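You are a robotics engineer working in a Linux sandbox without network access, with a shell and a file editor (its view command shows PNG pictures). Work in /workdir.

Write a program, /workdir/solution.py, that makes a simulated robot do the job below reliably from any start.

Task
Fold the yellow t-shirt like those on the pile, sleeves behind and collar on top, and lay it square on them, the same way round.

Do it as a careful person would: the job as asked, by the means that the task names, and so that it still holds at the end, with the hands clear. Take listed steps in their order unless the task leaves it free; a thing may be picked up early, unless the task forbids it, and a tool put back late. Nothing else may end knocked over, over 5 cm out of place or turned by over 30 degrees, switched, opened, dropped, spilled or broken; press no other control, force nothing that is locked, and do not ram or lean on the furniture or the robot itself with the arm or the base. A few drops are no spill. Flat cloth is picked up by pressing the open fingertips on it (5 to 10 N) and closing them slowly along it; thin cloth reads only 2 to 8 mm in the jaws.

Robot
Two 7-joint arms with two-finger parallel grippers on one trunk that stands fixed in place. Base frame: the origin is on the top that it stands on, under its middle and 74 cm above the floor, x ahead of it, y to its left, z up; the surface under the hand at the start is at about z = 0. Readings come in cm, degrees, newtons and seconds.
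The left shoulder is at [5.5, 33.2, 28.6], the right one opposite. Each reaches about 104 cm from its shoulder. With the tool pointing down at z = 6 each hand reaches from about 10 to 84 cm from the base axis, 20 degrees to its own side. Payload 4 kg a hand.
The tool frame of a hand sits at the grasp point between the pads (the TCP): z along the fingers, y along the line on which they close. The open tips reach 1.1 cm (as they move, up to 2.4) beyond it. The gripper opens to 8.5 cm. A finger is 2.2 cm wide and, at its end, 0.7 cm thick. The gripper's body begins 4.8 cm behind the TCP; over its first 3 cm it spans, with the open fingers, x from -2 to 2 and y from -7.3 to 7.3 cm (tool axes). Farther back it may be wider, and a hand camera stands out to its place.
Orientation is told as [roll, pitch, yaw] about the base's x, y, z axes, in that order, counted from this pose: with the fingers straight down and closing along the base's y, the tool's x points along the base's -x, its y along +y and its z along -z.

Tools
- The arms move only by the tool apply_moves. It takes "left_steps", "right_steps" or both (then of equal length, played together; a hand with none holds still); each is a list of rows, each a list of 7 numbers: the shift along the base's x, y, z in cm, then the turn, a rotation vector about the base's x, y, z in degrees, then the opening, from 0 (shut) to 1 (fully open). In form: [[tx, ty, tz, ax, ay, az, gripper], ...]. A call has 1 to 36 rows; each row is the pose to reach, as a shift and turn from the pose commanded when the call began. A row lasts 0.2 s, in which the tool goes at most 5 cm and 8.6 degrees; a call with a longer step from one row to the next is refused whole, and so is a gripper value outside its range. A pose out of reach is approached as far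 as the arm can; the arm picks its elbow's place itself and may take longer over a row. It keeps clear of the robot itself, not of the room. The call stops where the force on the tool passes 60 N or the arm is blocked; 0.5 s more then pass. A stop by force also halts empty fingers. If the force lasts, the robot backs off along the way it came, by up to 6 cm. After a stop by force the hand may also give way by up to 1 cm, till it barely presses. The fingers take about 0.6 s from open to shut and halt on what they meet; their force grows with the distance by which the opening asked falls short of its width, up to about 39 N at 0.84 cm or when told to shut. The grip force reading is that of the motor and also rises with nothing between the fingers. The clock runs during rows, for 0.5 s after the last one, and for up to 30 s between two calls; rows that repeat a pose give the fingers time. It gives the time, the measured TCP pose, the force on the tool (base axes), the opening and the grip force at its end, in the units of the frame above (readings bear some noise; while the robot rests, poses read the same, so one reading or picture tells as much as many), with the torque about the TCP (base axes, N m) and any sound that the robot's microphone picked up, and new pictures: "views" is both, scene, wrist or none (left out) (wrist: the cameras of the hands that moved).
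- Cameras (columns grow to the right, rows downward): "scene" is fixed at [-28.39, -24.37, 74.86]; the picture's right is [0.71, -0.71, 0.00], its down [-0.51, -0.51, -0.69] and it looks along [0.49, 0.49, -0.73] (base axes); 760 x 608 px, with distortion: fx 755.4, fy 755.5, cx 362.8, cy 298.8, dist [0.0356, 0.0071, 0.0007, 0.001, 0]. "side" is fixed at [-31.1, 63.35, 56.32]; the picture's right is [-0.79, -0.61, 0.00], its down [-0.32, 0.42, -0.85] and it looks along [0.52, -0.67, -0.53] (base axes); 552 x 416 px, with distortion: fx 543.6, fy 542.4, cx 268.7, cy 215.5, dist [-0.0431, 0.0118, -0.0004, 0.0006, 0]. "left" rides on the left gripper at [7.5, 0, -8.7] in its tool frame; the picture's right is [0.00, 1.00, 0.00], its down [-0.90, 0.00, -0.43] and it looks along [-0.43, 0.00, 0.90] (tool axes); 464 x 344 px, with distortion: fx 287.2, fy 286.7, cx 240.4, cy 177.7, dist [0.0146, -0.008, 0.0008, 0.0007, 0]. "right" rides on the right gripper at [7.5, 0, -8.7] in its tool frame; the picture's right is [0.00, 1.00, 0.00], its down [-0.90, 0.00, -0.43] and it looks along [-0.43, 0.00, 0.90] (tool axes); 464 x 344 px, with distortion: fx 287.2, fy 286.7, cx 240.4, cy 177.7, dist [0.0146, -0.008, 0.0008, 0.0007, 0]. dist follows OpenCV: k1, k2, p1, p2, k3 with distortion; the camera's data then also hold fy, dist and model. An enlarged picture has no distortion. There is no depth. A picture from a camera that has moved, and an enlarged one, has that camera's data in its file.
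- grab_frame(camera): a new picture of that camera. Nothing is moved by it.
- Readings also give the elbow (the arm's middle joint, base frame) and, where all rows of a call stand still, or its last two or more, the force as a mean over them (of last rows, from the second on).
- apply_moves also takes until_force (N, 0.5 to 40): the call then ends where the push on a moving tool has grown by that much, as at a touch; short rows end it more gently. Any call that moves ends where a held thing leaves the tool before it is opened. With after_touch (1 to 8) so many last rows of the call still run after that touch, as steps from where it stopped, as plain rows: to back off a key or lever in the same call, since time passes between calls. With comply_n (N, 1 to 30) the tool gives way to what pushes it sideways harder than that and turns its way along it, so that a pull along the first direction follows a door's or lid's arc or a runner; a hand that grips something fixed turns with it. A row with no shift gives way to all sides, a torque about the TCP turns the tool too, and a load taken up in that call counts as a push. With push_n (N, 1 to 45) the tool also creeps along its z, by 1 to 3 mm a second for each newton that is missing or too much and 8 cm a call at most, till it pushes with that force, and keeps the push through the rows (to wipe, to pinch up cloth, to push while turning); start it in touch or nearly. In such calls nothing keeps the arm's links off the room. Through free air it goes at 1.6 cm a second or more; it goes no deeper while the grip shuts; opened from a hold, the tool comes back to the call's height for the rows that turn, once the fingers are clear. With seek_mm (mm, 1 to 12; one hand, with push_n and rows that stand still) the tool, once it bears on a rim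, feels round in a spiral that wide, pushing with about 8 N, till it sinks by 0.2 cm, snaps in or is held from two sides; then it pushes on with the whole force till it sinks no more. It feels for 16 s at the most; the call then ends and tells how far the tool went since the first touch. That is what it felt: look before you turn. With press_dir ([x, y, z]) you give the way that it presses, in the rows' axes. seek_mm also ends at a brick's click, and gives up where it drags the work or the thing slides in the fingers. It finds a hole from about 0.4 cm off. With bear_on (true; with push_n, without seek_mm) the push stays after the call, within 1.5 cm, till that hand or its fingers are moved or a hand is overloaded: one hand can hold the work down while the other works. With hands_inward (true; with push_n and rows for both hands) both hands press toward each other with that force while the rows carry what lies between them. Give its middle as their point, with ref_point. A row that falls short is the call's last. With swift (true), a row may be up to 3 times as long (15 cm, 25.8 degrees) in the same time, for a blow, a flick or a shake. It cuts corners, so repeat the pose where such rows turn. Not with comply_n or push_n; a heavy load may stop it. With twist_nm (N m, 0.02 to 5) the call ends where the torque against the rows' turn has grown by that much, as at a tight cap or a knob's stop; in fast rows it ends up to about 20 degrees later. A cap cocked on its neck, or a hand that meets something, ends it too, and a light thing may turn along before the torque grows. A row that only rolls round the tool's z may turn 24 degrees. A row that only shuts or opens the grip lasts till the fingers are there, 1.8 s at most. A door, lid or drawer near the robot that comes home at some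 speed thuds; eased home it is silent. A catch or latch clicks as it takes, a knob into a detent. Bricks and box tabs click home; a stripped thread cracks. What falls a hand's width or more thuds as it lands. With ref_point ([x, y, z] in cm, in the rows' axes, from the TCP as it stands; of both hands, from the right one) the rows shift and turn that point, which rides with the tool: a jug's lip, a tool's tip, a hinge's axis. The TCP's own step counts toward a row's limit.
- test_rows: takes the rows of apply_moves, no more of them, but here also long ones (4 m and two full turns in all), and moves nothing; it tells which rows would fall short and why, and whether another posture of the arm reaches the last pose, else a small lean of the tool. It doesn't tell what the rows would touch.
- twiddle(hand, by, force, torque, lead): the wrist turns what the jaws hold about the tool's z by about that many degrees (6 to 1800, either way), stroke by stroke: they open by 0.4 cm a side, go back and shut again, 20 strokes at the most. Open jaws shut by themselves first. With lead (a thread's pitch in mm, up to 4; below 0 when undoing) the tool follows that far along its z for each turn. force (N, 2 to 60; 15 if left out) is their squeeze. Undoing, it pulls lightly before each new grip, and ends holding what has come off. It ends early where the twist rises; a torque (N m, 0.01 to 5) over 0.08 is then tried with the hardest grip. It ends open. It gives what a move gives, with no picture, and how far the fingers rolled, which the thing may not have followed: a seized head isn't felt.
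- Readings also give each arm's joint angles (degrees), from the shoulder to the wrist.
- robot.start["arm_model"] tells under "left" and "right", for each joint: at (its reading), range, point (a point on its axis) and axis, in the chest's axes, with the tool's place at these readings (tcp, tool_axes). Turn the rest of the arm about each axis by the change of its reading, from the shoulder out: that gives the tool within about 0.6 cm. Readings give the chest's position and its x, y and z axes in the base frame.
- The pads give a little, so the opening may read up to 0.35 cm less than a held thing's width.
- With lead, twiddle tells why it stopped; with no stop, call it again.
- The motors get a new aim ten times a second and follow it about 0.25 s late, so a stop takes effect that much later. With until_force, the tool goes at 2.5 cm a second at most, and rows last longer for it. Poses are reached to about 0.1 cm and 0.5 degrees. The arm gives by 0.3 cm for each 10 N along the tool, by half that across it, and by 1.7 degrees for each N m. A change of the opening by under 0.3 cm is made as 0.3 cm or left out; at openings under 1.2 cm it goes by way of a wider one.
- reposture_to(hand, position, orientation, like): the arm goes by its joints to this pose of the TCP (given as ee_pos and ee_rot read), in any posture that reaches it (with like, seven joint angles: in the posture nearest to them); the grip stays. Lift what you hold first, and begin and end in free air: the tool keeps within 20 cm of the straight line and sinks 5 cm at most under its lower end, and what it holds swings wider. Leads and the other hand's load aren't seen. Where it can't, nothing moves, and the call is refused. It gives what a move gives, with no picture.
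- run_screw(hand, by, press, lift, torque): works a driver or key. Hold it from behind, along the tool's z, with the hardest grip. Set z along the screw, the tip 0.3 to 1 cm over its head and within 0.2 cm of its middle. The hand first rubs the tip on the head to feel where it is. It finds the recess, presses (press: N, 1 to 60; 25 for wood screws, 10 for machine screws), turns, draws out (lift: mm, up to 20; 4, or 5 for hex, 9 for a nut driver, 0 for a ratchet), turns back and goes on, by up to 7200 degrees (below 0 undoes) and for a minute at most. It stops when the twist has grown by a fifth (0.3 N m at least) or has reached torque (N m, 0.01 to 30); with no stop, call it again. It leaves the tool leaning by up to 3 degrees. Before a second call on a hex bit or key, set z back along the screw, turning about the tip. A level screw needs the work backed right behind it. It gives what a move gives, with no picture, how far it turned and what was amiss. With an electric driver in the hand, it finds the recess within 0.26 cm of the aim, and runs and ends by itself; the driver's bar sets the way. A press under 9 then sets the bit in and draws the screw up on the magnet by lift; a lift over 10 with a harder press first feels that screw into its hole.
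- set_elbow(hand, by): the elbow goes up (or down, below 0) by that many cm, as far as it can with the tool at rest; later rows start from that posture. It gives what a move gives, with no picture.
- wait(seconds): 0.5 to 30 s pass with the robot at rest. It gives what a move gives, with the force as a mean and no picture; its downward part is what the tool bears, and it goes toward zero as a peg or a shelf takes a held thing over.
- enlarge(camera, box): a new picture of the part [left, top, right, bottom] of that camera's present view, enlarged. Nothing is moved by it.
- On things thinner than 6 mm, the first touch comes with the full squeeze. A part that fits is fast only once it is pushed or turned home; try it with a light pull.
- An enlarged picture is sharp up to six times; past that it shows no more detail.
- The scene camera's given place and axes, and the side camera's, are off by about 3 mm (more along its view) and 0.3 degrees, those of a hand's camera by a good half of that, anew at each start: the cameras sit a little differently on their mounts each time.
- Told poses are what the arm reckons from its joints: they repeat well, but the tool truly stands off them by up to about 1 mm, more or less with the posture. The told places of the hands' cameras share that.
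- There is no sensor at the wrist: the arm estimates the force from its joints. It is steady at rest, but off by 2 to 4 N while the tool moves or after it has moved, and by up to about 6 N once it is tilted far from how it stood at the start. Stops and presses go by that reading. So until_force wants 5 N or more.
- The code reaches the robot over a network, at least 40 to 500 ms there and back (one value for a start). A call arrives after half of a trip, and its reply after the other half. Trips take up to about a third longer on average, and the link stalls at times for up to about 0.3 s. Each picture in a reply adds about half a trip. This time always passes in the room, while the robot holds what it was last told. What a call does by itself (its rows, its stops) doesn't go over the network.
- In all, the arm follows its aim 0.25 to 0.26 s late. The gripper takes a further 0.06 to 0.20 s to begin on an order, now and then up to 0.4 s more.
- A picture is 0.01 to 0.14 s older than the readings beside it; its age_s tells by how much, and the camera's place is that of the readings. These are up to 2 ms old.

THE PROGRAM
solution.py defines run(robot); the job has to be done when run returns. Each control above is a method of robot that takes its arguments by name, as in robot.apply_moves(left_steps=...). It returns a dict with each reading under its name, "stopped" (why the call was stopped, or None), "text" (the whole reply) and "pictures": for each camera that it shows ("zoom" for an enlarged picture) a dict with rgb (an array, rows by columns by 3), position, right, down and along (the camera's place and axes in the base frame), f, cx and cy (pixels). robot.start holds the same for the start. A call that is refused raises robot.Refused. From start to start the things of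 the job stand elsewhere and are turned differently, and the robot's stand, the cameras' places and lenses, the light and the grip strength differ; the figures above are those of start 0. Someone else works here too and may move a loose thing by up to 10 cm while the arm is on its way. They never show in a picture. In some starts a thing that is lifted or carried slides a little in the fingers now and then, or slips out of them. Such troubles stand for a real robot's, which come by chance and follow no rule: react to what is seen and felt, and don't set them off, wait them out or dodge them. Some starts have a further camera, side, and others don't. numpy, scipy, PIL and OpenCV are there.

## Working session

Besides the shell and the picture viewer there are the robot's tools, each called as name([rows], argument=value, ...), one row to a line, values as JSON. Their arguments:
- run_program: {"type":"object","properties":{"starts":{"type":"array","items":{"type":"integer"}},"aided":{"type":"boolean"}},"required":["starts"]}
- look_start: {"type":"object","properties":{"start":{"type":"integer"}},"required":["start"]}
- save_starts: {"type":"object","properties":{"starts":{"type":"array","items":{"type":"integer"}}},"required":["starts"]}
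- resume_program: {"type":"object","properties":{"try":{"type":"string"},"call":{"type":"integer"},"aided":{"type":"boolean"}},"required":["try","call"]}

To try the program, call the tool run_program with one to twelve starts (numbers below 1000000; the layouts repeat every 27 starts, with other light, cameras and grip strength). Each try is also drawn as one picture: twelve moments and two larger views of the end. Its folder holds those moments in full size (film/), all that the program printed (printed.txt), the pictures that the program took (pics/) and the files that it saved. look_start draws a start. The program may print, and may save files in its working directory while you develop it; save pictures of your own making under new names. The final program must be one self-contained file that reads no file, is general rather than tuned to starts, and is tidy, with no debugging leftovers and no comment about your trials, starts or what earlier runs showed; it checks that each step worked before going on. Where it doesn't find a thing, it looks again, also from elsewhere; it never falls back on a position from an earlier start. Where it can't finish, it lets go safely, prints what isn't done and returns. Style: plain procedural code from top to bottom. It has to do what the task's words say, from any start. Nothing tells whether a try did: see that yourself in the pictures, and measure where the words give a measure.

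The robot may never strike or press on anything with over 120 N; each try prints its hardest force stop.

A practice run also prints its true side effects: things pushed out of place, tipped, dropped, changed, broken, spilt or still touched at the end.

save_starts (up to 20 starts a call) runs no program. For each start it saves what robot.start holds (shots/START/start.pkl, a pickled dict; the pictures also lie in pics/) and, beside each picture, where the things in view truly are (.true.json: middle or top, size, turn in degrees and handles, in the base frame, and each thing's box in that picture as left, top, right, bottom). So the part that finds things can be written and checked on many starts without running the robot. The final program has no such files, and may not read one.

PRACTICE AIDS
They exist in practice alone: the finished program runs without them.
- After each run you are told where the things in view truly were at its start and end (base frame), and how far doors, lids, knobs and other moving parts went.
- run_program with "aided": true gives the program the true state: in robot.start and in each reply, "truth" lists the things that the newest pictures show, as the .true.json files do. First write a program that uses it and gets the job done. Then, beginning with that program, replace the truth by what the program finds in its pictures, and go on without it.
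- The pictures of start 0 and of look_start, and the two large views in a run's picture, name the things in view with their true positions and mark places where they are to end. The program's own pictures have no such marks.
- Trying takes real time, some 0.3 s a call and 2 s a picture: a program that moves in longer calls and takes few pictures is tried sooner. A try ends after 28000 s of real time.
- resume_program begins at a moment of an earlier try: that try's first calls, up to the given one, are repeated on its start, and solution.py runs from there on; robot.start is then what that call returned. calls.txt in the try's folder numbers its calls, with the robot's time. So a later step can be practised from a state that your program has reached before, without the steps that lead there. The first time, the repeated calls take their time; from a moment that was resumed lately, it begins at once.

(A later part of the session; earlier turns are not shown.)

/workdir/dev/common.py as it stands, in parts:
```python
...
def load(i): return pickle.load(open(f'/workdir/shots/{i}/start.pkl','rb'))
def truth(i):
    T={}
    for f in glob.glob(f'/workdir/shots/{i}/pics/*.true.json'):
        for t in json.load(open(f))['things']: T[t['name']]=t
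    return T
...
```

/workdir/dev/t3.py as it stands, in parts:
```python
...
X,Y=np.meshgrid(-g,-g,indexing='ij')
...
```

View /workdir/dev/v.png

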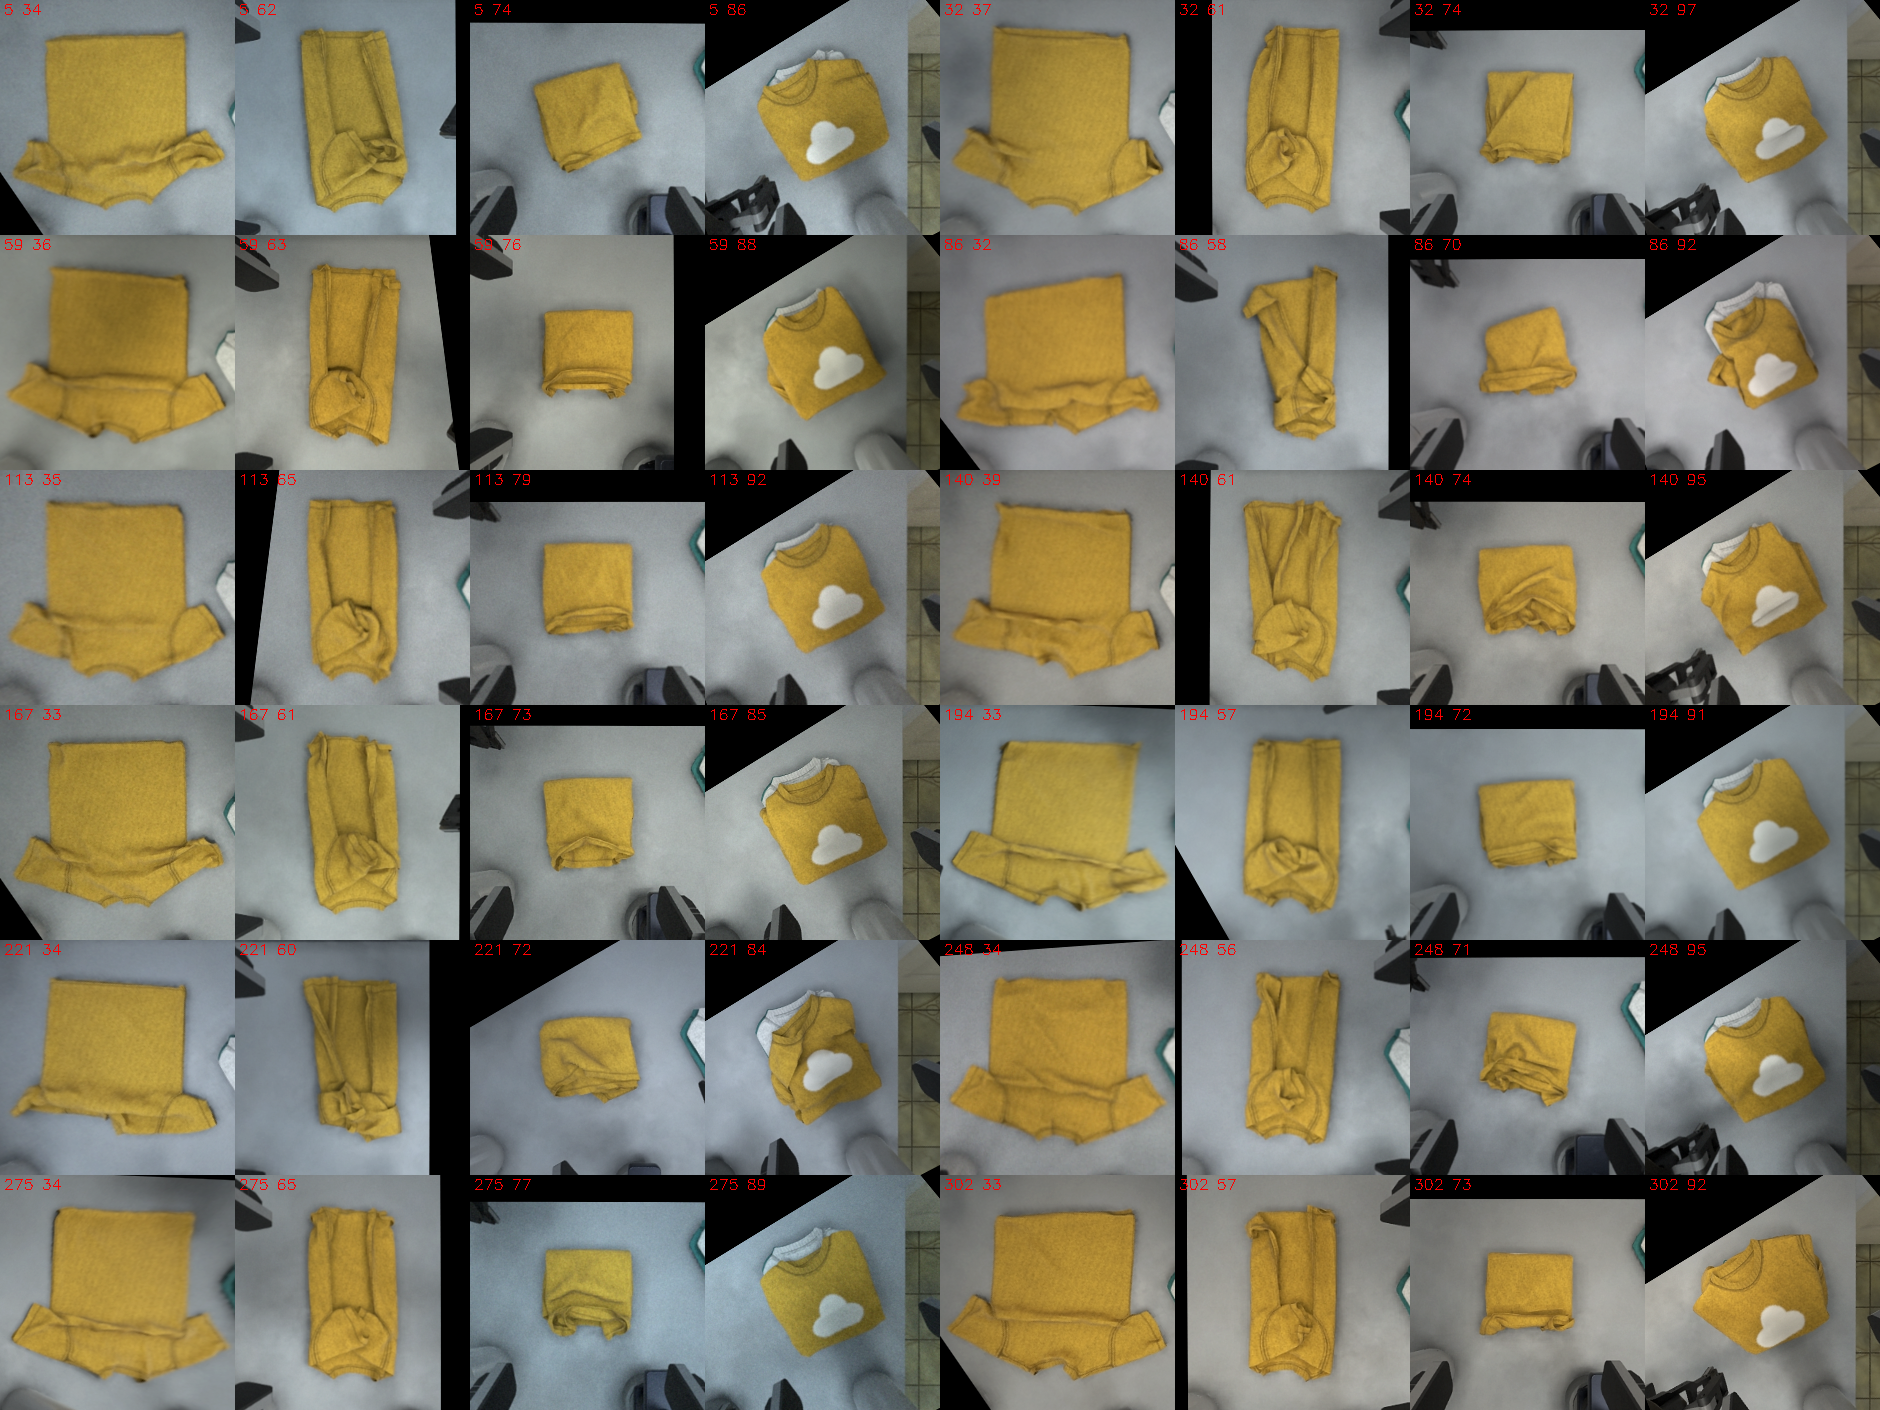

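```bash
cd /workdir; for s in 194 59; do echo == $s; sed -n '/=== half/,$p' runs/012_start$s/log.txt | grep -E 'own|===' | cut -c1-130 ; done; ls runs/012_start194 runs/012_start194/film; python - <<'E'
import cv2,glob,numpy as np
im=cv2.imread('/workdir/runs/012_start194/film.png'); print(im.shape)
o=[]
for s in (194,59,113,167,275,32):
    im=cv2.imread(f'/workdir/runs/012_start{s}/film.png'); h,w=im.shape[:2]
    o.append(cv2.resize(im[int(h*0.5):],(900,int(900*(h-int(h*.5))/w))))
cv2.imwrite('/workdir/dev/v.png',np.vstack([np.hstack(o[k:k+2]) for k in (0,2)]))
E
```

```text
== 194
[731s t=145.1] === half 5.2 {'left': ([48.5, 20.3, 0.2], [-0.01, -0.17, -0.98], 0), 'right': ([48.8, 7.4, 0.2], [0.01, 0.17, -0.98
     own [[47.1, 19.7, 2.0], [49.0, 10.1, 1.7], [22.7, 16.5, 1.2], [23.0, 14.1, 2.4]] neck [17.0, 15.5, 0.5] open 0.56 top 4.1
     own [[48.4, 19.7, 2.0], [49.5, 9.8, 2.3], [24.0, 16.7, 1.2], [24.3, 14.3, 2.4]] neck [18.2, 15.7, 0.5] open 0.53 top 4.0
     own [[20.6, 20.9, 3.2], [20.0, 11.1, 3.8], [23.9, 16.9, 1.1], [24.1, 14.5, 2.2]] neck [18.1, 15.5, 0.4] open 0.27 top 4.4
     own [[15.5, 21.2, 0.2], [15.7, 10.6, 1.4], [23.4, 17.1, 1.1], [23.8, 14.7, 2.1]] neck [17.5, 15.7, 0.4] open 0.28 top 4.1
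[897s t=180.6] === slide 
     own [[15.4, 21.3, 0.2], [15.6, 10.6, 1.4], [23.5, 17.1, 1.0], [23.8, 14.7, 1.7]] neck [17.5, 15.7, 0.4] open 0.28 top 3.9
     own [[29.0, 19.3, 0.2], [29.3, 8.6, 1.3], [37.1, 15.1, 1.1], [37.5, 12.6, 1.8]] neck [31.1, 13.7, 0.4] open 0.28 top 4.0
[988s t=195.4] === transfer 3.4 {'left': ([43.5, 21.5, 0.3], [0.0, 0.0, -1.0], 0), 'right': ([44.5, 5.6, 0.3], [0.0, 0.0, -1.0], 0
     own [[29.1, 19.3, 0.2], [29.3, 8.5, 1.4], [37.1, 15.1, 1.1], [37.6, 12.7, 1.9]] neck [31.2, 13.7, 0.4] open 0.28 top 3.7
     own [[30.4, 20.2, 0.2], [30.3, 8.1, 1.3], [37.6, 15.1, 1.1], [38.2, 12.6, 1.8]] neck [31.9, 13.4, 0.6] open 0.26 top 4.0
     own [[25.6, -10.9, 1.7], [34.7, -24.0, 5.2], [30.5, -18.9, 5.7], [29.1, -20.5, 5.0]] neck [34.9, -17.0, 4.2] open 0.29 top 8.
     own [[25.5, -10.6, 2.0], [34.6, -24.0, 5.1], [30.4, -18.9, 5.5], [29.0, -20.5, 4.9]] neck [35.0, -17.1, 4.2] open 0.32 top 7.
== 59
[784s t=140.2] === half 13.9 {'left': ([50.8, 18.0, 0.2], [-0.0, -0.17, -0.98], 0), 'right': ([50.0, 5.2, 0.2], [0.0, 0.17, -0.98]
     own [[49.6, 18.5, 1.8], [49.2, 6.3, 0.6], [22.6, 18.0, 2.2], [23.2, 10.9, 1.9]] neck [16.0, 12.1, 0.4] open 0.53 top 4.7
     own [[50.7, 19.0, 2.0], [50.0, 6.3, 1.1], [23.9, 18.0, 2.2], [24.5, 10.9, 1.9]] neck [17.2, 12.2, 0.4] open 0.52 top 4.6
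     own [[19.4, 20.7, 3.3], [18.4, 7.2, 2.3], [23.5, 18.3, 1.3], [24.1, 11.0, 1.5]] neck [17.1, 12.1, 0.4] open 0.25 top 4.0
     own [[15.9, 21.0, 0.4], [16.5, 7.9, 2.4], [24.1, 18.4, 1.4], [24.5, 11.0, 1.4]] neck [17.5, 12.1, 0.6] open 0.26 top 4.0
[927s t=174.9] === transfer 5.8 {'left': ([32.8, 18.8, 0.3], [-0.0, -0.17, -0.98], 0), 'right': ([32.8, 5.4, 0.3], [0.0, 0.17, -0.
     own [[16.0, 20.9, 0.4], [16.6, 7.8, 2.5], [24.1, 18.4, 1.3], [24.6, 10.9, 1.5]] neck [17.5, 12.1, 0.6] open 0.26 top 4.0
     own [[17.3, 21.0, 1.1], [18.0, 7.4, 2.6], [24.8, 18.4, 1.3], [25.4, 10.9, 1.6]] neck [18.1, 11.9, 0.5] open 0.25 top 4.0
     own [[25.0, -12.1, 0.7], [34.5, -23.9, 5.0], [28.6, -15.3, 5.5], [29.0, -21.4, 5.4]] neck [36.5, -17.6, 4.2] open 0.29 top 7.
     own [[25.1, -12.1, 0.8], [34.3, -23.9, 5.0], [28.2, -15.3, 5.3], [28.7, -21.5, 5.2]] neck [36.0, -17.7, 4.2] open 0.31 top 7.
runs/012_start194:
calls.txt
film
film.png
log.txt
pics
printed.txt
solution.py

runs/012_start194/film:
00_0s.png
01_16s.png
02_41s.png
03_56s.png
04_70s.png
05_87s.png
06_109s.png
07_130s.png
08_148s.png
09_167s.png
10_200s.png
11_226s.png
(1000, 1280, 3)
```

View /workdir/dev/v.png

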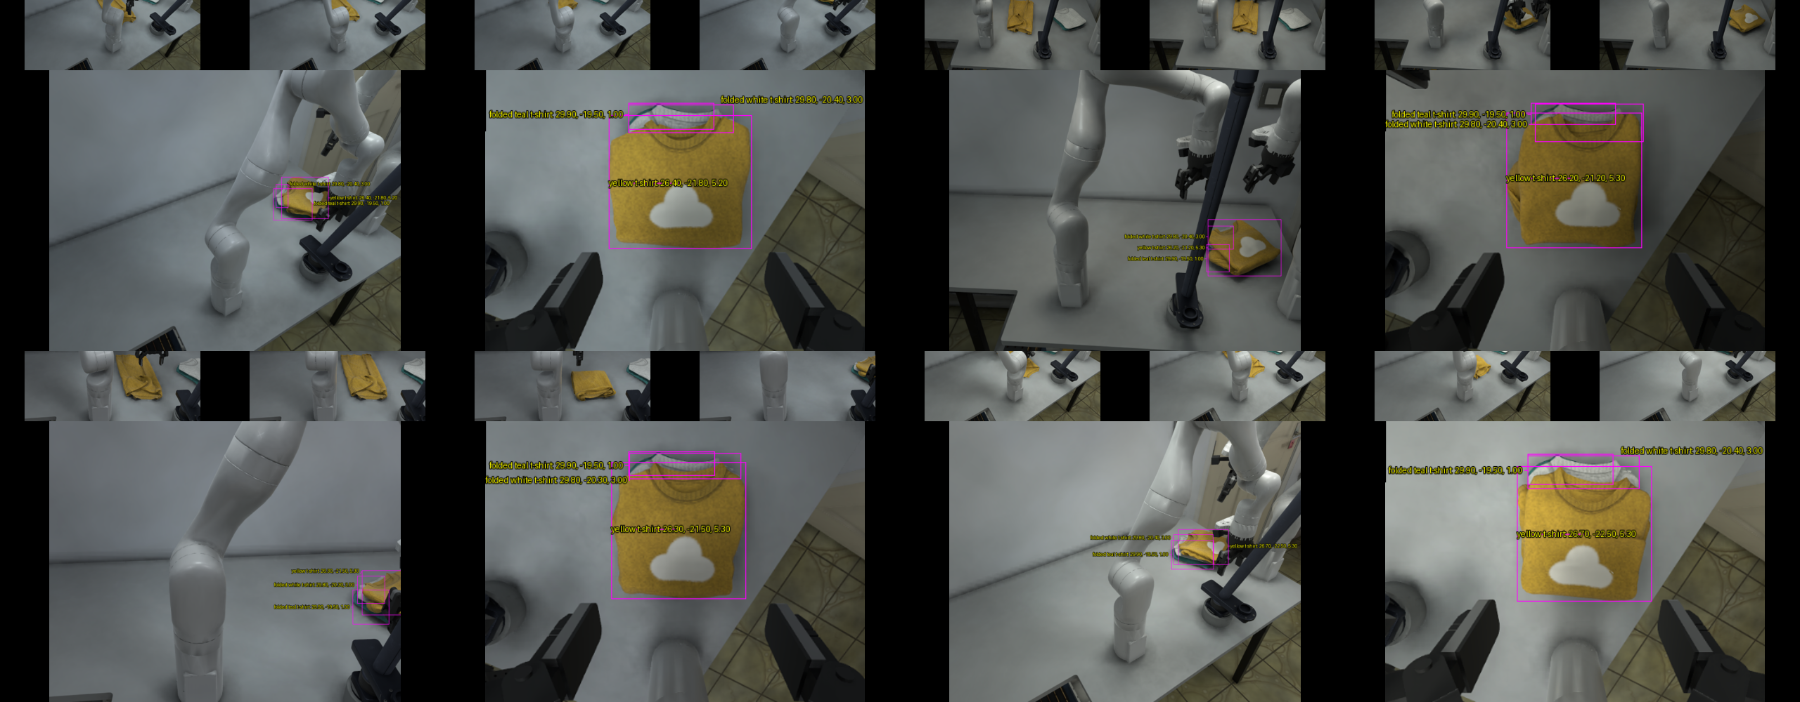

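```bash
cd /workdir; python - <<'E'
import pickle,numpy as np
for k in 'BA':
    res=pickle.load(open(f'/tmp/map{k}.pkl','rb'))
    print(k,len(res),{n:sum(r[3][n]<900 for r in res) for n in res[0][3]})
    res.sort(key=lambda r:sum(r[3].values()))
    for r in res[:16]: print(r[0],r[1],r[2],list(r[3].values()))
    if k=='B':
      for n in res[0][3]:
        print(n,[(int(r[0][0]),int(r[0][1]),r[1],r[2],int(r[3][n])) for r in sorted(res,key=lambda r:r[3][n])[:14] if r[3][n]<900])
      import collections; print(collections.Counter(r[1] for r in res))
E
```

```text
B 127 {'lay': 69, 'hem': 90, 'side1': 92, 'side-1': 92, 'half': 87}
[27. -3.] 60 8 [2.3, 4.5, 6.3, 3.6, 4.3]
[30. -3.] 60 14 [2.4, 4.8, 7.3, 2.3, 4.6]
[24. -6.] 60 8 [3.0, 4.9, 8.3, 5.5, 5.7]
[24. -3.] 60 4 [4.4, 5.5, 7.8, 4.8, 5.1]
[27. -6.] 60 17 [1.7, 3.4, 15.3, 4.0, 5.0]
[21. -9.] 255 9 [6.8, 8.5, 1.7, 7.5, 5.3]
[24. -9.] 60 12 [3.3, 3.4, 8.6, 6.2, 9.2]
[27. -6.] 45 13 [1.8, 4.0, 12.0, 6.6, 10.3]
[21. -6.] 60 1 [7.1, 6.1, 8.8, 7.0, 7.1]
[24.  0.] 75 5 [7.7, 8.8, 13.5, 2.4, 4.0]
[24. -3.] 75 8 [5.5, 6.2, 17.5, 2.6, 5.1]
[ 21. -12.] 255 9 [3.2, 21.3, 2.2, 5.5, 4.8]
[21. -9.] 60 7 [5.1, 5.0, 9.8, 7.7, 9.9]
[30. -3.] 45 12 [1.3, 5.1, 20.9, 4.1, 6.5]
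[24. -9.] 45 12 [2.5, 4.8, 4.0, 14.8, 12.4]
[21. -3.] 270 5 [9.6, 8.9, 2.5, 14.8, 5.6]
lay [(30, -3, 45, 12, 1), (27, -6, 60, 17, 1), (27, -6, 45, 13, 1), (30, 0, 45, 6, 2), (27, -3, 45, 6, 2), (27, -3, 60, 8, 2), (30, -3, 60, 14, 2), (30, -3, 30, 10, 2), (24, -9, 45, 12, 2), (33, 0, 45, 11, 2), (24, -6, 60, 8, 3), (24, -6, 45, 7, 3), (21, -12, 255, 9, 3), (24, -12, 240, 16, 3)]
hem [(27, -6, 225, 13, 1), (27, -3, 225, 7, 2), (24, -12, 60, 16, 3), (27, -6, 60, 17, 3), (24, -9, 60, 12, 3), (30, -3, 210, 10, 3), (30, -3, 225, 14, 3), (21, -12, 60, 9, 3), (24, -12, 240, 16, 3), (27, -6, 45, 13, 4), (21, -12, 240, 10, 4), (27, -3, 60, 8, 4), (27, 0, 210, 4, 4), (30, -3, 60, 14, 4)]
side1 [(27, -6, 225, 13, 1), (21, -9, 255, 9, 1), (24, -12, 240, 16, 2), (21, -12, 255, 9, 2), (21, -3, 270, 5, 2), (-18, 42, 75, 0, 2), (-21, 42, 105, 0, 2), (27, -3, 225, 7, 2), (30, -3, 225, 14, 2), (-18, 42, 90, 0, 2), (-15, 39, 90, 0, 2), (-15, 42, 75, 0, 3), (-18, 39, 105, 0, 3), (27, 0, 210, 4, 3)]
side-1 [(30, -3, 60, 14, 2), (24, 0, 75, 5, 2), (30, 0, 60, 12, 2), (24, -3, 75, 8, 2), (33, 0, 45, 11, 2), (27, 3, 60, 0, 2), (27, 0, 60, 7, 3), (24, 3, 75, 2, 3), (21, -3, 75, 3, 3), (27, -3, 60, 8, 3), (30, 0, 45, 6, 3), (30, 3, 45, 1, 3), (27, -6, 60, 17, 4), (27, 0, 15, 6, 4)]
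half [(24, -12, 240, 16, 3), (24, 3, 75, 2, 3), (24, 0, 75, 5, 4), (21, -12, 240, 10, 4), (21, 6, 90, 1, 4), (21, 3, 90, 2, 4), (27, -3, 60, 8, 4), (24, 3, 90, 5, 4), (30, -3, 60, 14, 4), (21, -12, 255, 9, 4), (27, -6, 60, 17, 5), (24, -3, 60, 4, 5), (24, -3, 75, 8, 5), (21, -9, 255, 9, 5)]
Counter({60: 16, 225: 15, 45: 14, 240: 11, 330: 7, 255: 6, 75: 6, 90: 6, 300: 6, 120: 5, 105: 5, 210: 4, 285: 4, 345: 4, 30: 4, 270: 3, 165: 3, 150: 2, 315: 2, 135: 1, 180: 1, 0: 1, 15: 1})
A 554 {'lay': 385, 'hem': 477, 'side1': 416, 'side-1': 425, 'half': 408}
[-27.  21.] 135 0 [3.9, 6.1, 2.7, 4.4, 7.3]
[-27.  21.] 60 0 [5.2, 6.7, 1.8, 5.0, 7.8]
[-27.  24.] 135 0 [4.1, 6.0, 2.8, 5.3, 8.9]
[-27.  24.] 60 0 [5.1, 8.2, 2.1, 4.5, 7.3]
[-30.  21.] 45 0 [4.1, 4.8, 9.5, 3.5, 5.6]
[-21.  12.] 330 0 [4.1, 2.3, 13.1, 3.1, 6.8]
[-27.  21.] 45 0 [4.2, 5.3, 9.1, 6.0, 5.7]
[-27.  24.] 45 0 [3.3, 5.8, 10.1, 3.9, 7.2]
[-30.  24.] 45 0 [3.5, 6.0, 11.6, 2.5, 7.7]
[-21.  15.] 315 0 [5.2, 3.2, 12.5, 2.5, 8.5]
[-24.  21.] 135 0 [5.0, 6.6, 3.4, 5.2, 12.2]
[-24.  18.] 330 0 [4.4, 2.6, 16.9, 2.4, 6.2]
[-24.  18.] 60 0 [8.7, 6.5, 1.9, 8.7, 6.7]
[-30.  24.] 60 0 [4.4, 9.8, 7.6, 3.5, 7.2]
[-24.  24.] 60 0 [7.5, 8.7, 1.8, 6.5, 8.1]
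[-24.  15.] 330 0 [4.0, 2.4, 15.4, 2.9, 8.0]
```

```bash
cd /workdir; python - <<'E'
import glob,re
for d in sorted(glob.glob('runs/01[012]_start*'),key=lambda d:(int(d.split('start')[1]),d)):
    L=open(d+'/log.txt').read().split('=== ')[1:]; out=[]
    for b in L:
        name=b.split()[0]
        if name=='slide': continue
        mv=re.split(r'\] move ',b)[1:]
        op=[[float(x) for x in re.findall(r'open ([\d.]+) \[',m)] for m in mv]
        cl=[o for o in op if o and max(o)<1.5]
        if cl and (min(map(min,cl))<0.1 or np.abs(np.array(cl[0])-cl[-1]).max()>0.2 if (np:=__import__('numpy')) else 0): out.append((name,cl[0],cl[-1]))
    if out: print(d[5:],out)
E
grep -il -E "slip|slid|left the" runs/01*/calls.txt runs/01*/printed.txt | head; grep -h "move False" runs/01*/log.txt | cut -c18-140 | sort | uniq -c | sort -rn | head; head -5 runs/012_start302/calls.txt | cut -c1-200
```

```text
011_start5 [('side', [0.0, 0.48], [0.0, 0.48])]
012_start5 [('half', [0.41, 0.69], [0.36, 0.41])]
010_start86 [('half', [0.2, 0.0], [0.17, 0.0])]
010_start113 [('side', [0.0], [0.0])]
012_start140 [('side', [0.32, 0.0], [0.28, 0.0])]
010_start194 [('half', [0.67], [0.35])]
011_start194 [('corner', [0.0], [0.0])]
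012_start248 [('hem', [0.55, 0.39], [0.32, 0.39])]
012_start275 [('transfer', [0.72, 0.68], [0.46, 0.61])]
010_start302 [('half', [0.16, 0.0], [0.16, 0.0])]
     20 False stopped in row 6 (right hand): the force on the tool changed by as much as was asked; the 
     16 False stopped in row 5 (right hand): the force on the tool changed by as much as was asked; the 
     15 e False 
     13 ve False 
      5 ve False stopped in row 4 (right hand): the force on the tool changed by as much as was asked; the 
      3 ove False 
      1 ve False stopped in row 4 (right hand): the force on the tool passed its limit at 69 N (the reading
      1 ove False stopped in row 4 (right hand): the force on the tool changed by as much as was asked; the 
1 2.6 s reposture_to
2 3.6 s apply_moves
3 6.0 s apply_moves
4 8.6 s apply_moves
5 15.8 s reposture_to
```

```bash
cd /workdir; cat dev/t3.py; ls shots | wc -l; python - <<'E'
import sys; sys.path.insert(0,'dev')
from common import *
for i in range(27):
    s=load(i); T=truth(i); W=[t for n,t in T.items() if 'white' in n]; Y=[t for n,t in T.items() if 'yellow' in n]
    print(i,{k[:2]:np.round(p['position']).astype(int).tolist() for k,p in s['pictures'].items() if k in('scene','side')},np.round(s['left_ee_pos']).astype(int).tolist(),np.round(s['right_ee_pos']).astype(int).tolist(),'pile',(np.round(W[0]['centre'][:2]).astype(int).tolist(),int(W[0]['yaw']+90)) if W else None,'heap',np.round(Y[0]['centre'][:2]).astype(int).tolist() if Y else None,len(T))
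o=[]
for i in (18,22,23,0,2,12,7,19):
    s=load(i); o.append(cv2.resize(s['pictures']['scene']['rgb'],(475,380)))
cv2.imwrite('dev/v.png',np.vstack([np.hstack(o[:4]),np.hstack(o[4:])])[...,::-1])
E
```

```text
import sys; sys.path.insert(0,'/workdir/dev')
from common import *; from kin import *
def caps(s):
    C=[((0,0,0),(0,0,6),6.5),((-12,0,10),(6,0,10),4.5),((0,0,10),(-16,0,70),3),((-16,0,70),(-14,0,86),6)]
    for h in ('left','right'):
        p,R,P,A=fk(h,s[h+'_joint angles'])
        C+=[(P[0]*[1,1,0],P[0],6.5),(P[0],P[3],7.5),(P[3],P[5],7),(P[5],p-12*R[:,2],6.5),(p-7*R[:,2]-4*R[:,1],p-7*R[:,2]+4*R[:,1],6),(p-4*R[:,1],p+4*R[:,1],3.5),(p-10*R[:,2]+7*R[:,0],p-17*R[:,2]+5*R[:,0],5)]
    return C
def hidden(pic,C):
    m=np.zeros(pic['rgb'].shape[:2],np.uint8)
    for a,b,r in C:
        P=np.linspace(np.array(a,float),np.array(b,float),24); uv,z=project(pic,P)
        for (u,v),d in zip(uv,z):
            if d>r+3 and abs(u)<3000 and abs(v)<3000: cv2.circle(m,(int(u),int(v)),int(pic['f']*r/d*1.1),1,-1)
    return m
res=0.5; N=480; g=(np.arange(N)-N/2+0.5)*res
X,Y=np.meshgrid(-g,-g,indexing='ij')
out={}; ims=[]
for i in range(27):
    s=load(i); C=caps(s); acc=np.zeros((180,240)); show=np.zeros((N,N,3)); cnt=np.zeros((N,N))
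    for name,pic in s['pictures'].items():
        m=hidden(pic,C)
        if name in('left','right'): m[int(m.shape[0]*0.62):]=1
        uv,d=project(pic,np.stack([X,Y,0*X],-1)); uv[d<=0]=-10; uv=uv.astype(np.float32)
        o=cv2.remap(pic['rgb'],uv[...,0],uv[...,1],cv2.INTER_LINEAR); ok=cv2.remap(1-m,uv[...,0],uv[...,1],cv2.INTER_NEAREST)>0
        show+=o*ok[...,None]; cnt+=ok
        L=np.log(cv2.GaussianBlur(o.astype(np.float32).mean(2),(0,0),1.2)+3)
        ridge=cv2.morphologyEx(L,cv2.MORPH_BLACKHAT,cv2.getStructuringElement(cv2.MORPH_ELLIPSE,(13,13)))
        big=cv2.GaussianBlur(o.astype(np.float32),(0,0),3); grey=(big[...,0]-big[...,2])/(big.mean(2)+3)<0.06
        ok=(cv2.erode(ok.astype(np.uint8),np.ones((9,9)))>0)&grey&(ridge>0.04)
        w=np.minimum(ridge[ok],0.25)
        for k in range(180):
            t=np.radians(k*2); rho=X[ok]*np.cos(t)+Y[ok]*np.sin(t); acc[k]+=np.histogram(rho,240,(0,120),weights=w)[0]
    acc[:,:30]=0
    k,r=np.unravel_index(acc.argmax(),acc.shape); a2=acc.copy(); a2[np.abs((np.arange(180)-k+90)%180-90)<6]=0
    print(i,k*2,r/2,round(acc.max()),round(a2.max()))
    t=np.radians(k*2); n=np.array([np.cos(t),np.sin(t)]); u=np.array([n[1],-n[0]])
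    show=(show/np.maximum(cnt,1)[...,None]).astype(np.uint8)
    U,V=np.meshgrid(np.arange(-110,80,0.5),np.arange(10,-90,-0.5)); Q=U[...,None]*u+(V+r/2)[...,None]*n
    im=cv2.remap(show,(N/2-0.5-Q[...,1]/res).astype(np.float32),(N/2-0.5-Q[...,0]/res).astype(np.float32),cv2.INTER_LINEAR)
    cv2.putText(im,str(i),(5,20),0,0.7,(255,0,0),2); im[20,::3]=(0,255,0); im[::3,220]=(0,255,0); ims.append(im)
ims.append(0*im)
cv2.imwrite('/workdir/dev/v.png',np.vstack([np.hstack(ims[k:k+4]) for k in range(0,28,4)])[...,::-1])
27
0 {'sc': [-28, -24, 75], 'si': [-31, 63, 56]} [22, 31, 34] [37, 7, 29] pile ([24, -3], 37) heap [-14, 11] 3
1 {'sc': [-20, -33, 79], 'si': [-55, 63, 96]} [22, 31, 29] [37, 3, 36] pile ([22, -3], 27) heap [-18, 11] 3
2 {'sc': [-43, -20, 79], 'si': [80, -67, 80]} [46, -4, 36] [41, -63, 33] pile ([42, -22], 56) heap [13, -13] 3
3 {'sc': [-28, 38, 81], 'si': [-12, -31, 81]} [22, 31, 30] [38, 3, 27] pile ([22, -4], 25) heap [-15, 14] 3
4 {'sc': [80, -37, 92], 'si': [-20, -39, 94]} [46, -3, 36] [40, -62, 25] pile ([43, -24], 79) heap [11, -13] 3
5 {'sc': [-74, 17, 92], 'si': [-32, 68, 71]} [41, 55, 29] [37, 4, 31] pile ([30, -20], 27) heap [14, 16] 3
6 {'sc': [86, -70, 68], 'si': [-49, -19, 68]} [46, -2, 36] [43, -61, 26] pile ([41, -22], 64) heap [10, -13] 3
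7 {'sc': [-39, 40, 76], 'si': [-79, 102, 116]} [36, 51, 33] [38, 1, 29] pile ([29, -22], -13) heap [13, 14] 3
8 {'sc': [-37, -27, 59], 'si': [-31, 40, 73]} [25, 28, 29] [37, 5, 30] pile ([28, -8], 49) heap [-10, 11] 3
9 {'sc': [-73, -20, 86], 'si': [85, -56, 68]} [46, -1, 36] [41, -48, 33] pile ([44, -21], 59) heap [8, -15] 3
10 {'sc': [-79, 33, 90], 'si': [41, -40, 68]} [41, 57, 34] [37, 5, 31] pile ([29, -18], -11) heap [12, 16] 3
11 {'sc': [-45, -34, 65], 'si': [73, -69, 65]} [46, -5, 36] [38, -51, 31] pile ([42, -22], 48) heap [6, -14] 3
12 {'sc': [76, -53, 76], 'si': [-32, -12, 78]} [46, -1, 36] [42, -46, 29] pile ([37, -18], 13) heap [13, -13] 3
13 {'sc': [91, -42, 86], 'si': [-35, -21, 86]} [45, -8, 34] [47, -62, 30] pile ([47, -25], 51) heap [10, -14] 3
14 {'sc': [-25, -13, 82], 'si': [-9, -80, 84]} [23, 30, 26] [38, 1, 26] pile ([24, -3], 57) heap [-12, 13] 3
15 {'sc': [84, -58, 69], 'si': [-40, -48, 69]} [46, -1, 36] [34, -53, 35] pile ([43, -24], 66) heap [5, -14] 3
16 {'sc': [-16, -33, 80], 'si': [-49, 52, 107]} [25, 28, 28] [38, 3, 36] pile ([26, -2], 54) heap [-17, 12] 3
17 {'sc': [-10, -28, 83], 'si': [-24, 36, 83]} [26, 27, 26] [37, 4, 32] pile ([25, -3], 48) heap [-13, 11] 3
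18 {'sc': [88, -58, 69], 'si': [-5, -84, 78]} [54, -3, 29] [44, -61, 32] pile None heap [-7, -15] 1
19 {'sc': [-38, 48, 77], 'si': [-90, 70, 127]} [47, 52, 30] [38, 2, 35] pile ([28, -20], -10) heap [9, 14] 3
20 {'sc': [-54, -56, 97], 'si': [-37, 11, 75]} [54, -2, 28] [41, -48, 35] pile ([44, -24], 25) heap [7, -14] 3
21 {'sc': [-22, -41, 64], 'si': [-48, 25, 64]} [25, 28, 35] [37, 5, 35] pile ([22, -4], 22) heap [-13, 13] 3
22 {'sc': [114, -39, 93], 'si': [97, 32, 93]} [46, -5, 36] [36, -51, 34] pile None heap [14, -13] 1
23 {'sc': [-15, -97, 65], 'si': [84, -59, 70]} [45, -8, 34] [44, -61, 29] pile None heap [-11, -12] 1
24 {'sc': [-42, 24, 78], 'si': [-9, -85, 77]} [25, 28, 30] [37, 6, 23] pile ([23, 0], 35) heap [-18, 13] 3
25 {'sc': [-42, 44, 80], 'si': [-75, 99, 132]} [43, 61, 29] [37, 7, 33] pile ([31, -22], 39) heap [15, 12] 3
26 {'sc': [87, -75, 65], 'si': [-51, -16, 65]} [46, -1, 36] [43, -62, 32] pile ([41, -21], 41) heap [9, -15] 3
```

View /workdir/dev/v.png

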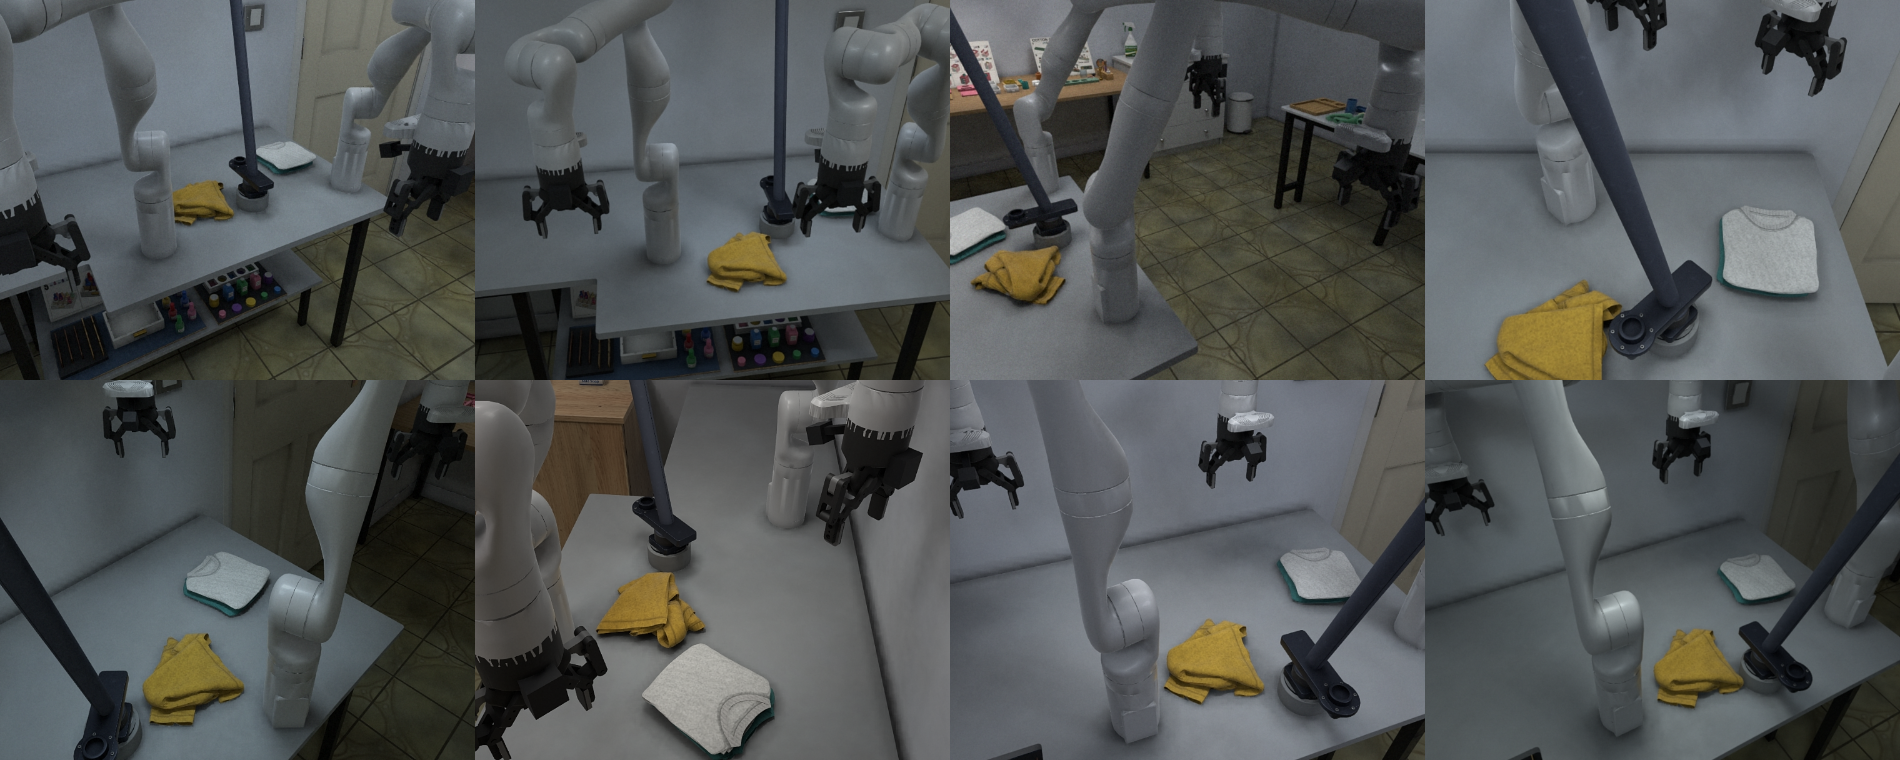

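```bash
cd /workdir; python - <<'E'
import glob,re,numpy as np
for d in sorted(glob.glob('runs/012_start*'),key=lambda d:(int(d.split('start')[1]),d)):
    L=open(d+'/log.txt').read().split('=== ')[1:]; out=[]
    for b in L:
        if not b.startswith('side'): continue
        G=eval(b[b.index('{'):b.index('}')+1]); h=max(G,key=lambda h:G[h][0][0]); p=np.array(G[h][0])
        own=[np.array(eval(x)) for x in re.findall(r'own (\[\[.*?\]\])',b)][:4]
        k=np.argmin(np.linalg.norm(own[0][:2]-p,axis=1)); m=np.sign(p[1]-13)
        pos=[np.array(eval(x)) for x in re.findall(h+r' (\[.*?\]) ',b)]; op=re.findall(h+r' .*?open ([\d.]+)',b)
        out.append(f"{h[0]} lean{G[h][1][:2]} op{op[1]} hand{m*(pos[2][1]-p[1]):.1f} "+' '.join(f"({m*(o[k,1]-p[1]):.1f},{o[k,2]:.1f})" for o in own[1:])+f" other{m*(own[3][1-k,1]-own[0][1-k,1]):.1f}")
    print(d[14:],' | '.join(out))
E
```

```text
5 l lean[0.0, 0.0] op0.24 hand-8.1 (-0.0,1.0) (-8.0,1.7) (-10.2,1.8) other1.2 | l lean[0.17, 0.01] op0.24 hand-5.1 (1.1,0.9) (-4.3,1.6) (-6.6,2.2) other0.4
32 r lean[0.0, 0.0] op0.24 hand-7.3 (-0.1,0.1) (-7.2,0.7) (-9.1,1.3) other0.3 | r lean[0.15, 0.08] op0.24 hand-7.0 (0.7,1.4) (-6.1,2.0) (-9.1,3.0) other0.6
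59 r lean[0.0, 0.0] op0.36 hand-6.5 (0.2,0.1) (-6.0,0.6) (-6.5,1.4) other1.8 | l lean[0.17, -0.0] op0.2 hand-2.3 (0.4,0.4) (-1.9,1.4) (-4.0,2.5) other0.8
86 l lean[0.0, 0.0] op0.23 hand-7.9 (0.4,0.2) (-7.4,1.1) (-8.5,2.4) other-0.1 | r lean[0.0, 0.0] op0.29 hand-7.9 (1.1,0.4) (-1.1,2.2) (-2.9,1.5) other1.1
113 r lean[0.0, 0.0] op0.35 hand-5.8 (-0.0,0.6) (-5.7,1.2) (-7.4,1.6) other0.7 | l lean[0.17, 0.0] op0.24 hand-3.9 (0.0,0.4) (-4.4,0.9) (-6.4,1.2) other0.7
140 r lean[0.0, 0.0] op0.24 hand-6.5 (-0.2,0.1) (-4.6,2.1) (-6.7,2.2) other-0.1 | r lean[0.0, 0.0] op0.0 hand-6.7 (0.0,0.3) (1.0,2.1) (-3.7,1.5) other-0.1
167 l lean[0.0, 0.0] op0.44 hand-6.7 (0.1,0.2) (-6.8,0.7) (-8.6,2.9) other0.8 | l lean[0.17, 0.01] op0.24 hand-4.6 (1.1,0.3) (-4.0,1.1) (-5.3,2.3) other0.0
194 r lean[0.0, 0.0] op0.24 hand-8.8 (0.1,1.4) (-8.6,2.1) (-10.3,1.7) other1.2 | r lean[0.0, 0.0] op0.19 hand-6.4 (1.3,0.2) (-6.9,2.4) (-6.5,2.7) other0.6
221 r lean[0.0, 0.0] op0.25 hand-7.2 (0.2,0.4) (-6.8,1.1) (-8.0,1.8) other2.9 | r lean[0.17, -0.0] op0.36 hand-1.7 (0.0,1.1) (-1.4,1.4) (-0.8,0.8) other0.6
248 r lean[0.0, 0.0] op0.23 hand-6.5 (1.2,0.5) (-5.5,3.3) (-6.2,3.8) other0.5 | r lean[0.0, 0.0] op0.32 hand-5.6 (1.0,0.3) (-4.3,1.6) (-6.9,1.3) other-1.8
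275 r lean[0.0, 0.0] op0.34 hand-6.5 (-0.2,0.2) (-6.5,0.8) (-7.8,1.6) other0.5 | l lean[0.17, -0.0] op0.23 hand-4.8 (-0.1,0.1) (-5.5,0.7) (-6.3,1.7) other0.0
302 r lean[0.0, 0.0] op0.37 hand-6.7 (0.2,0.8) (-6.4,1.4) (-9.0,2.0) other0.9 | r lean[0.0, 0.0] op0.32 hand-5.4 (0.7,0.1) (-2.5,2.1) (-3.7,1.6) other0.0
```

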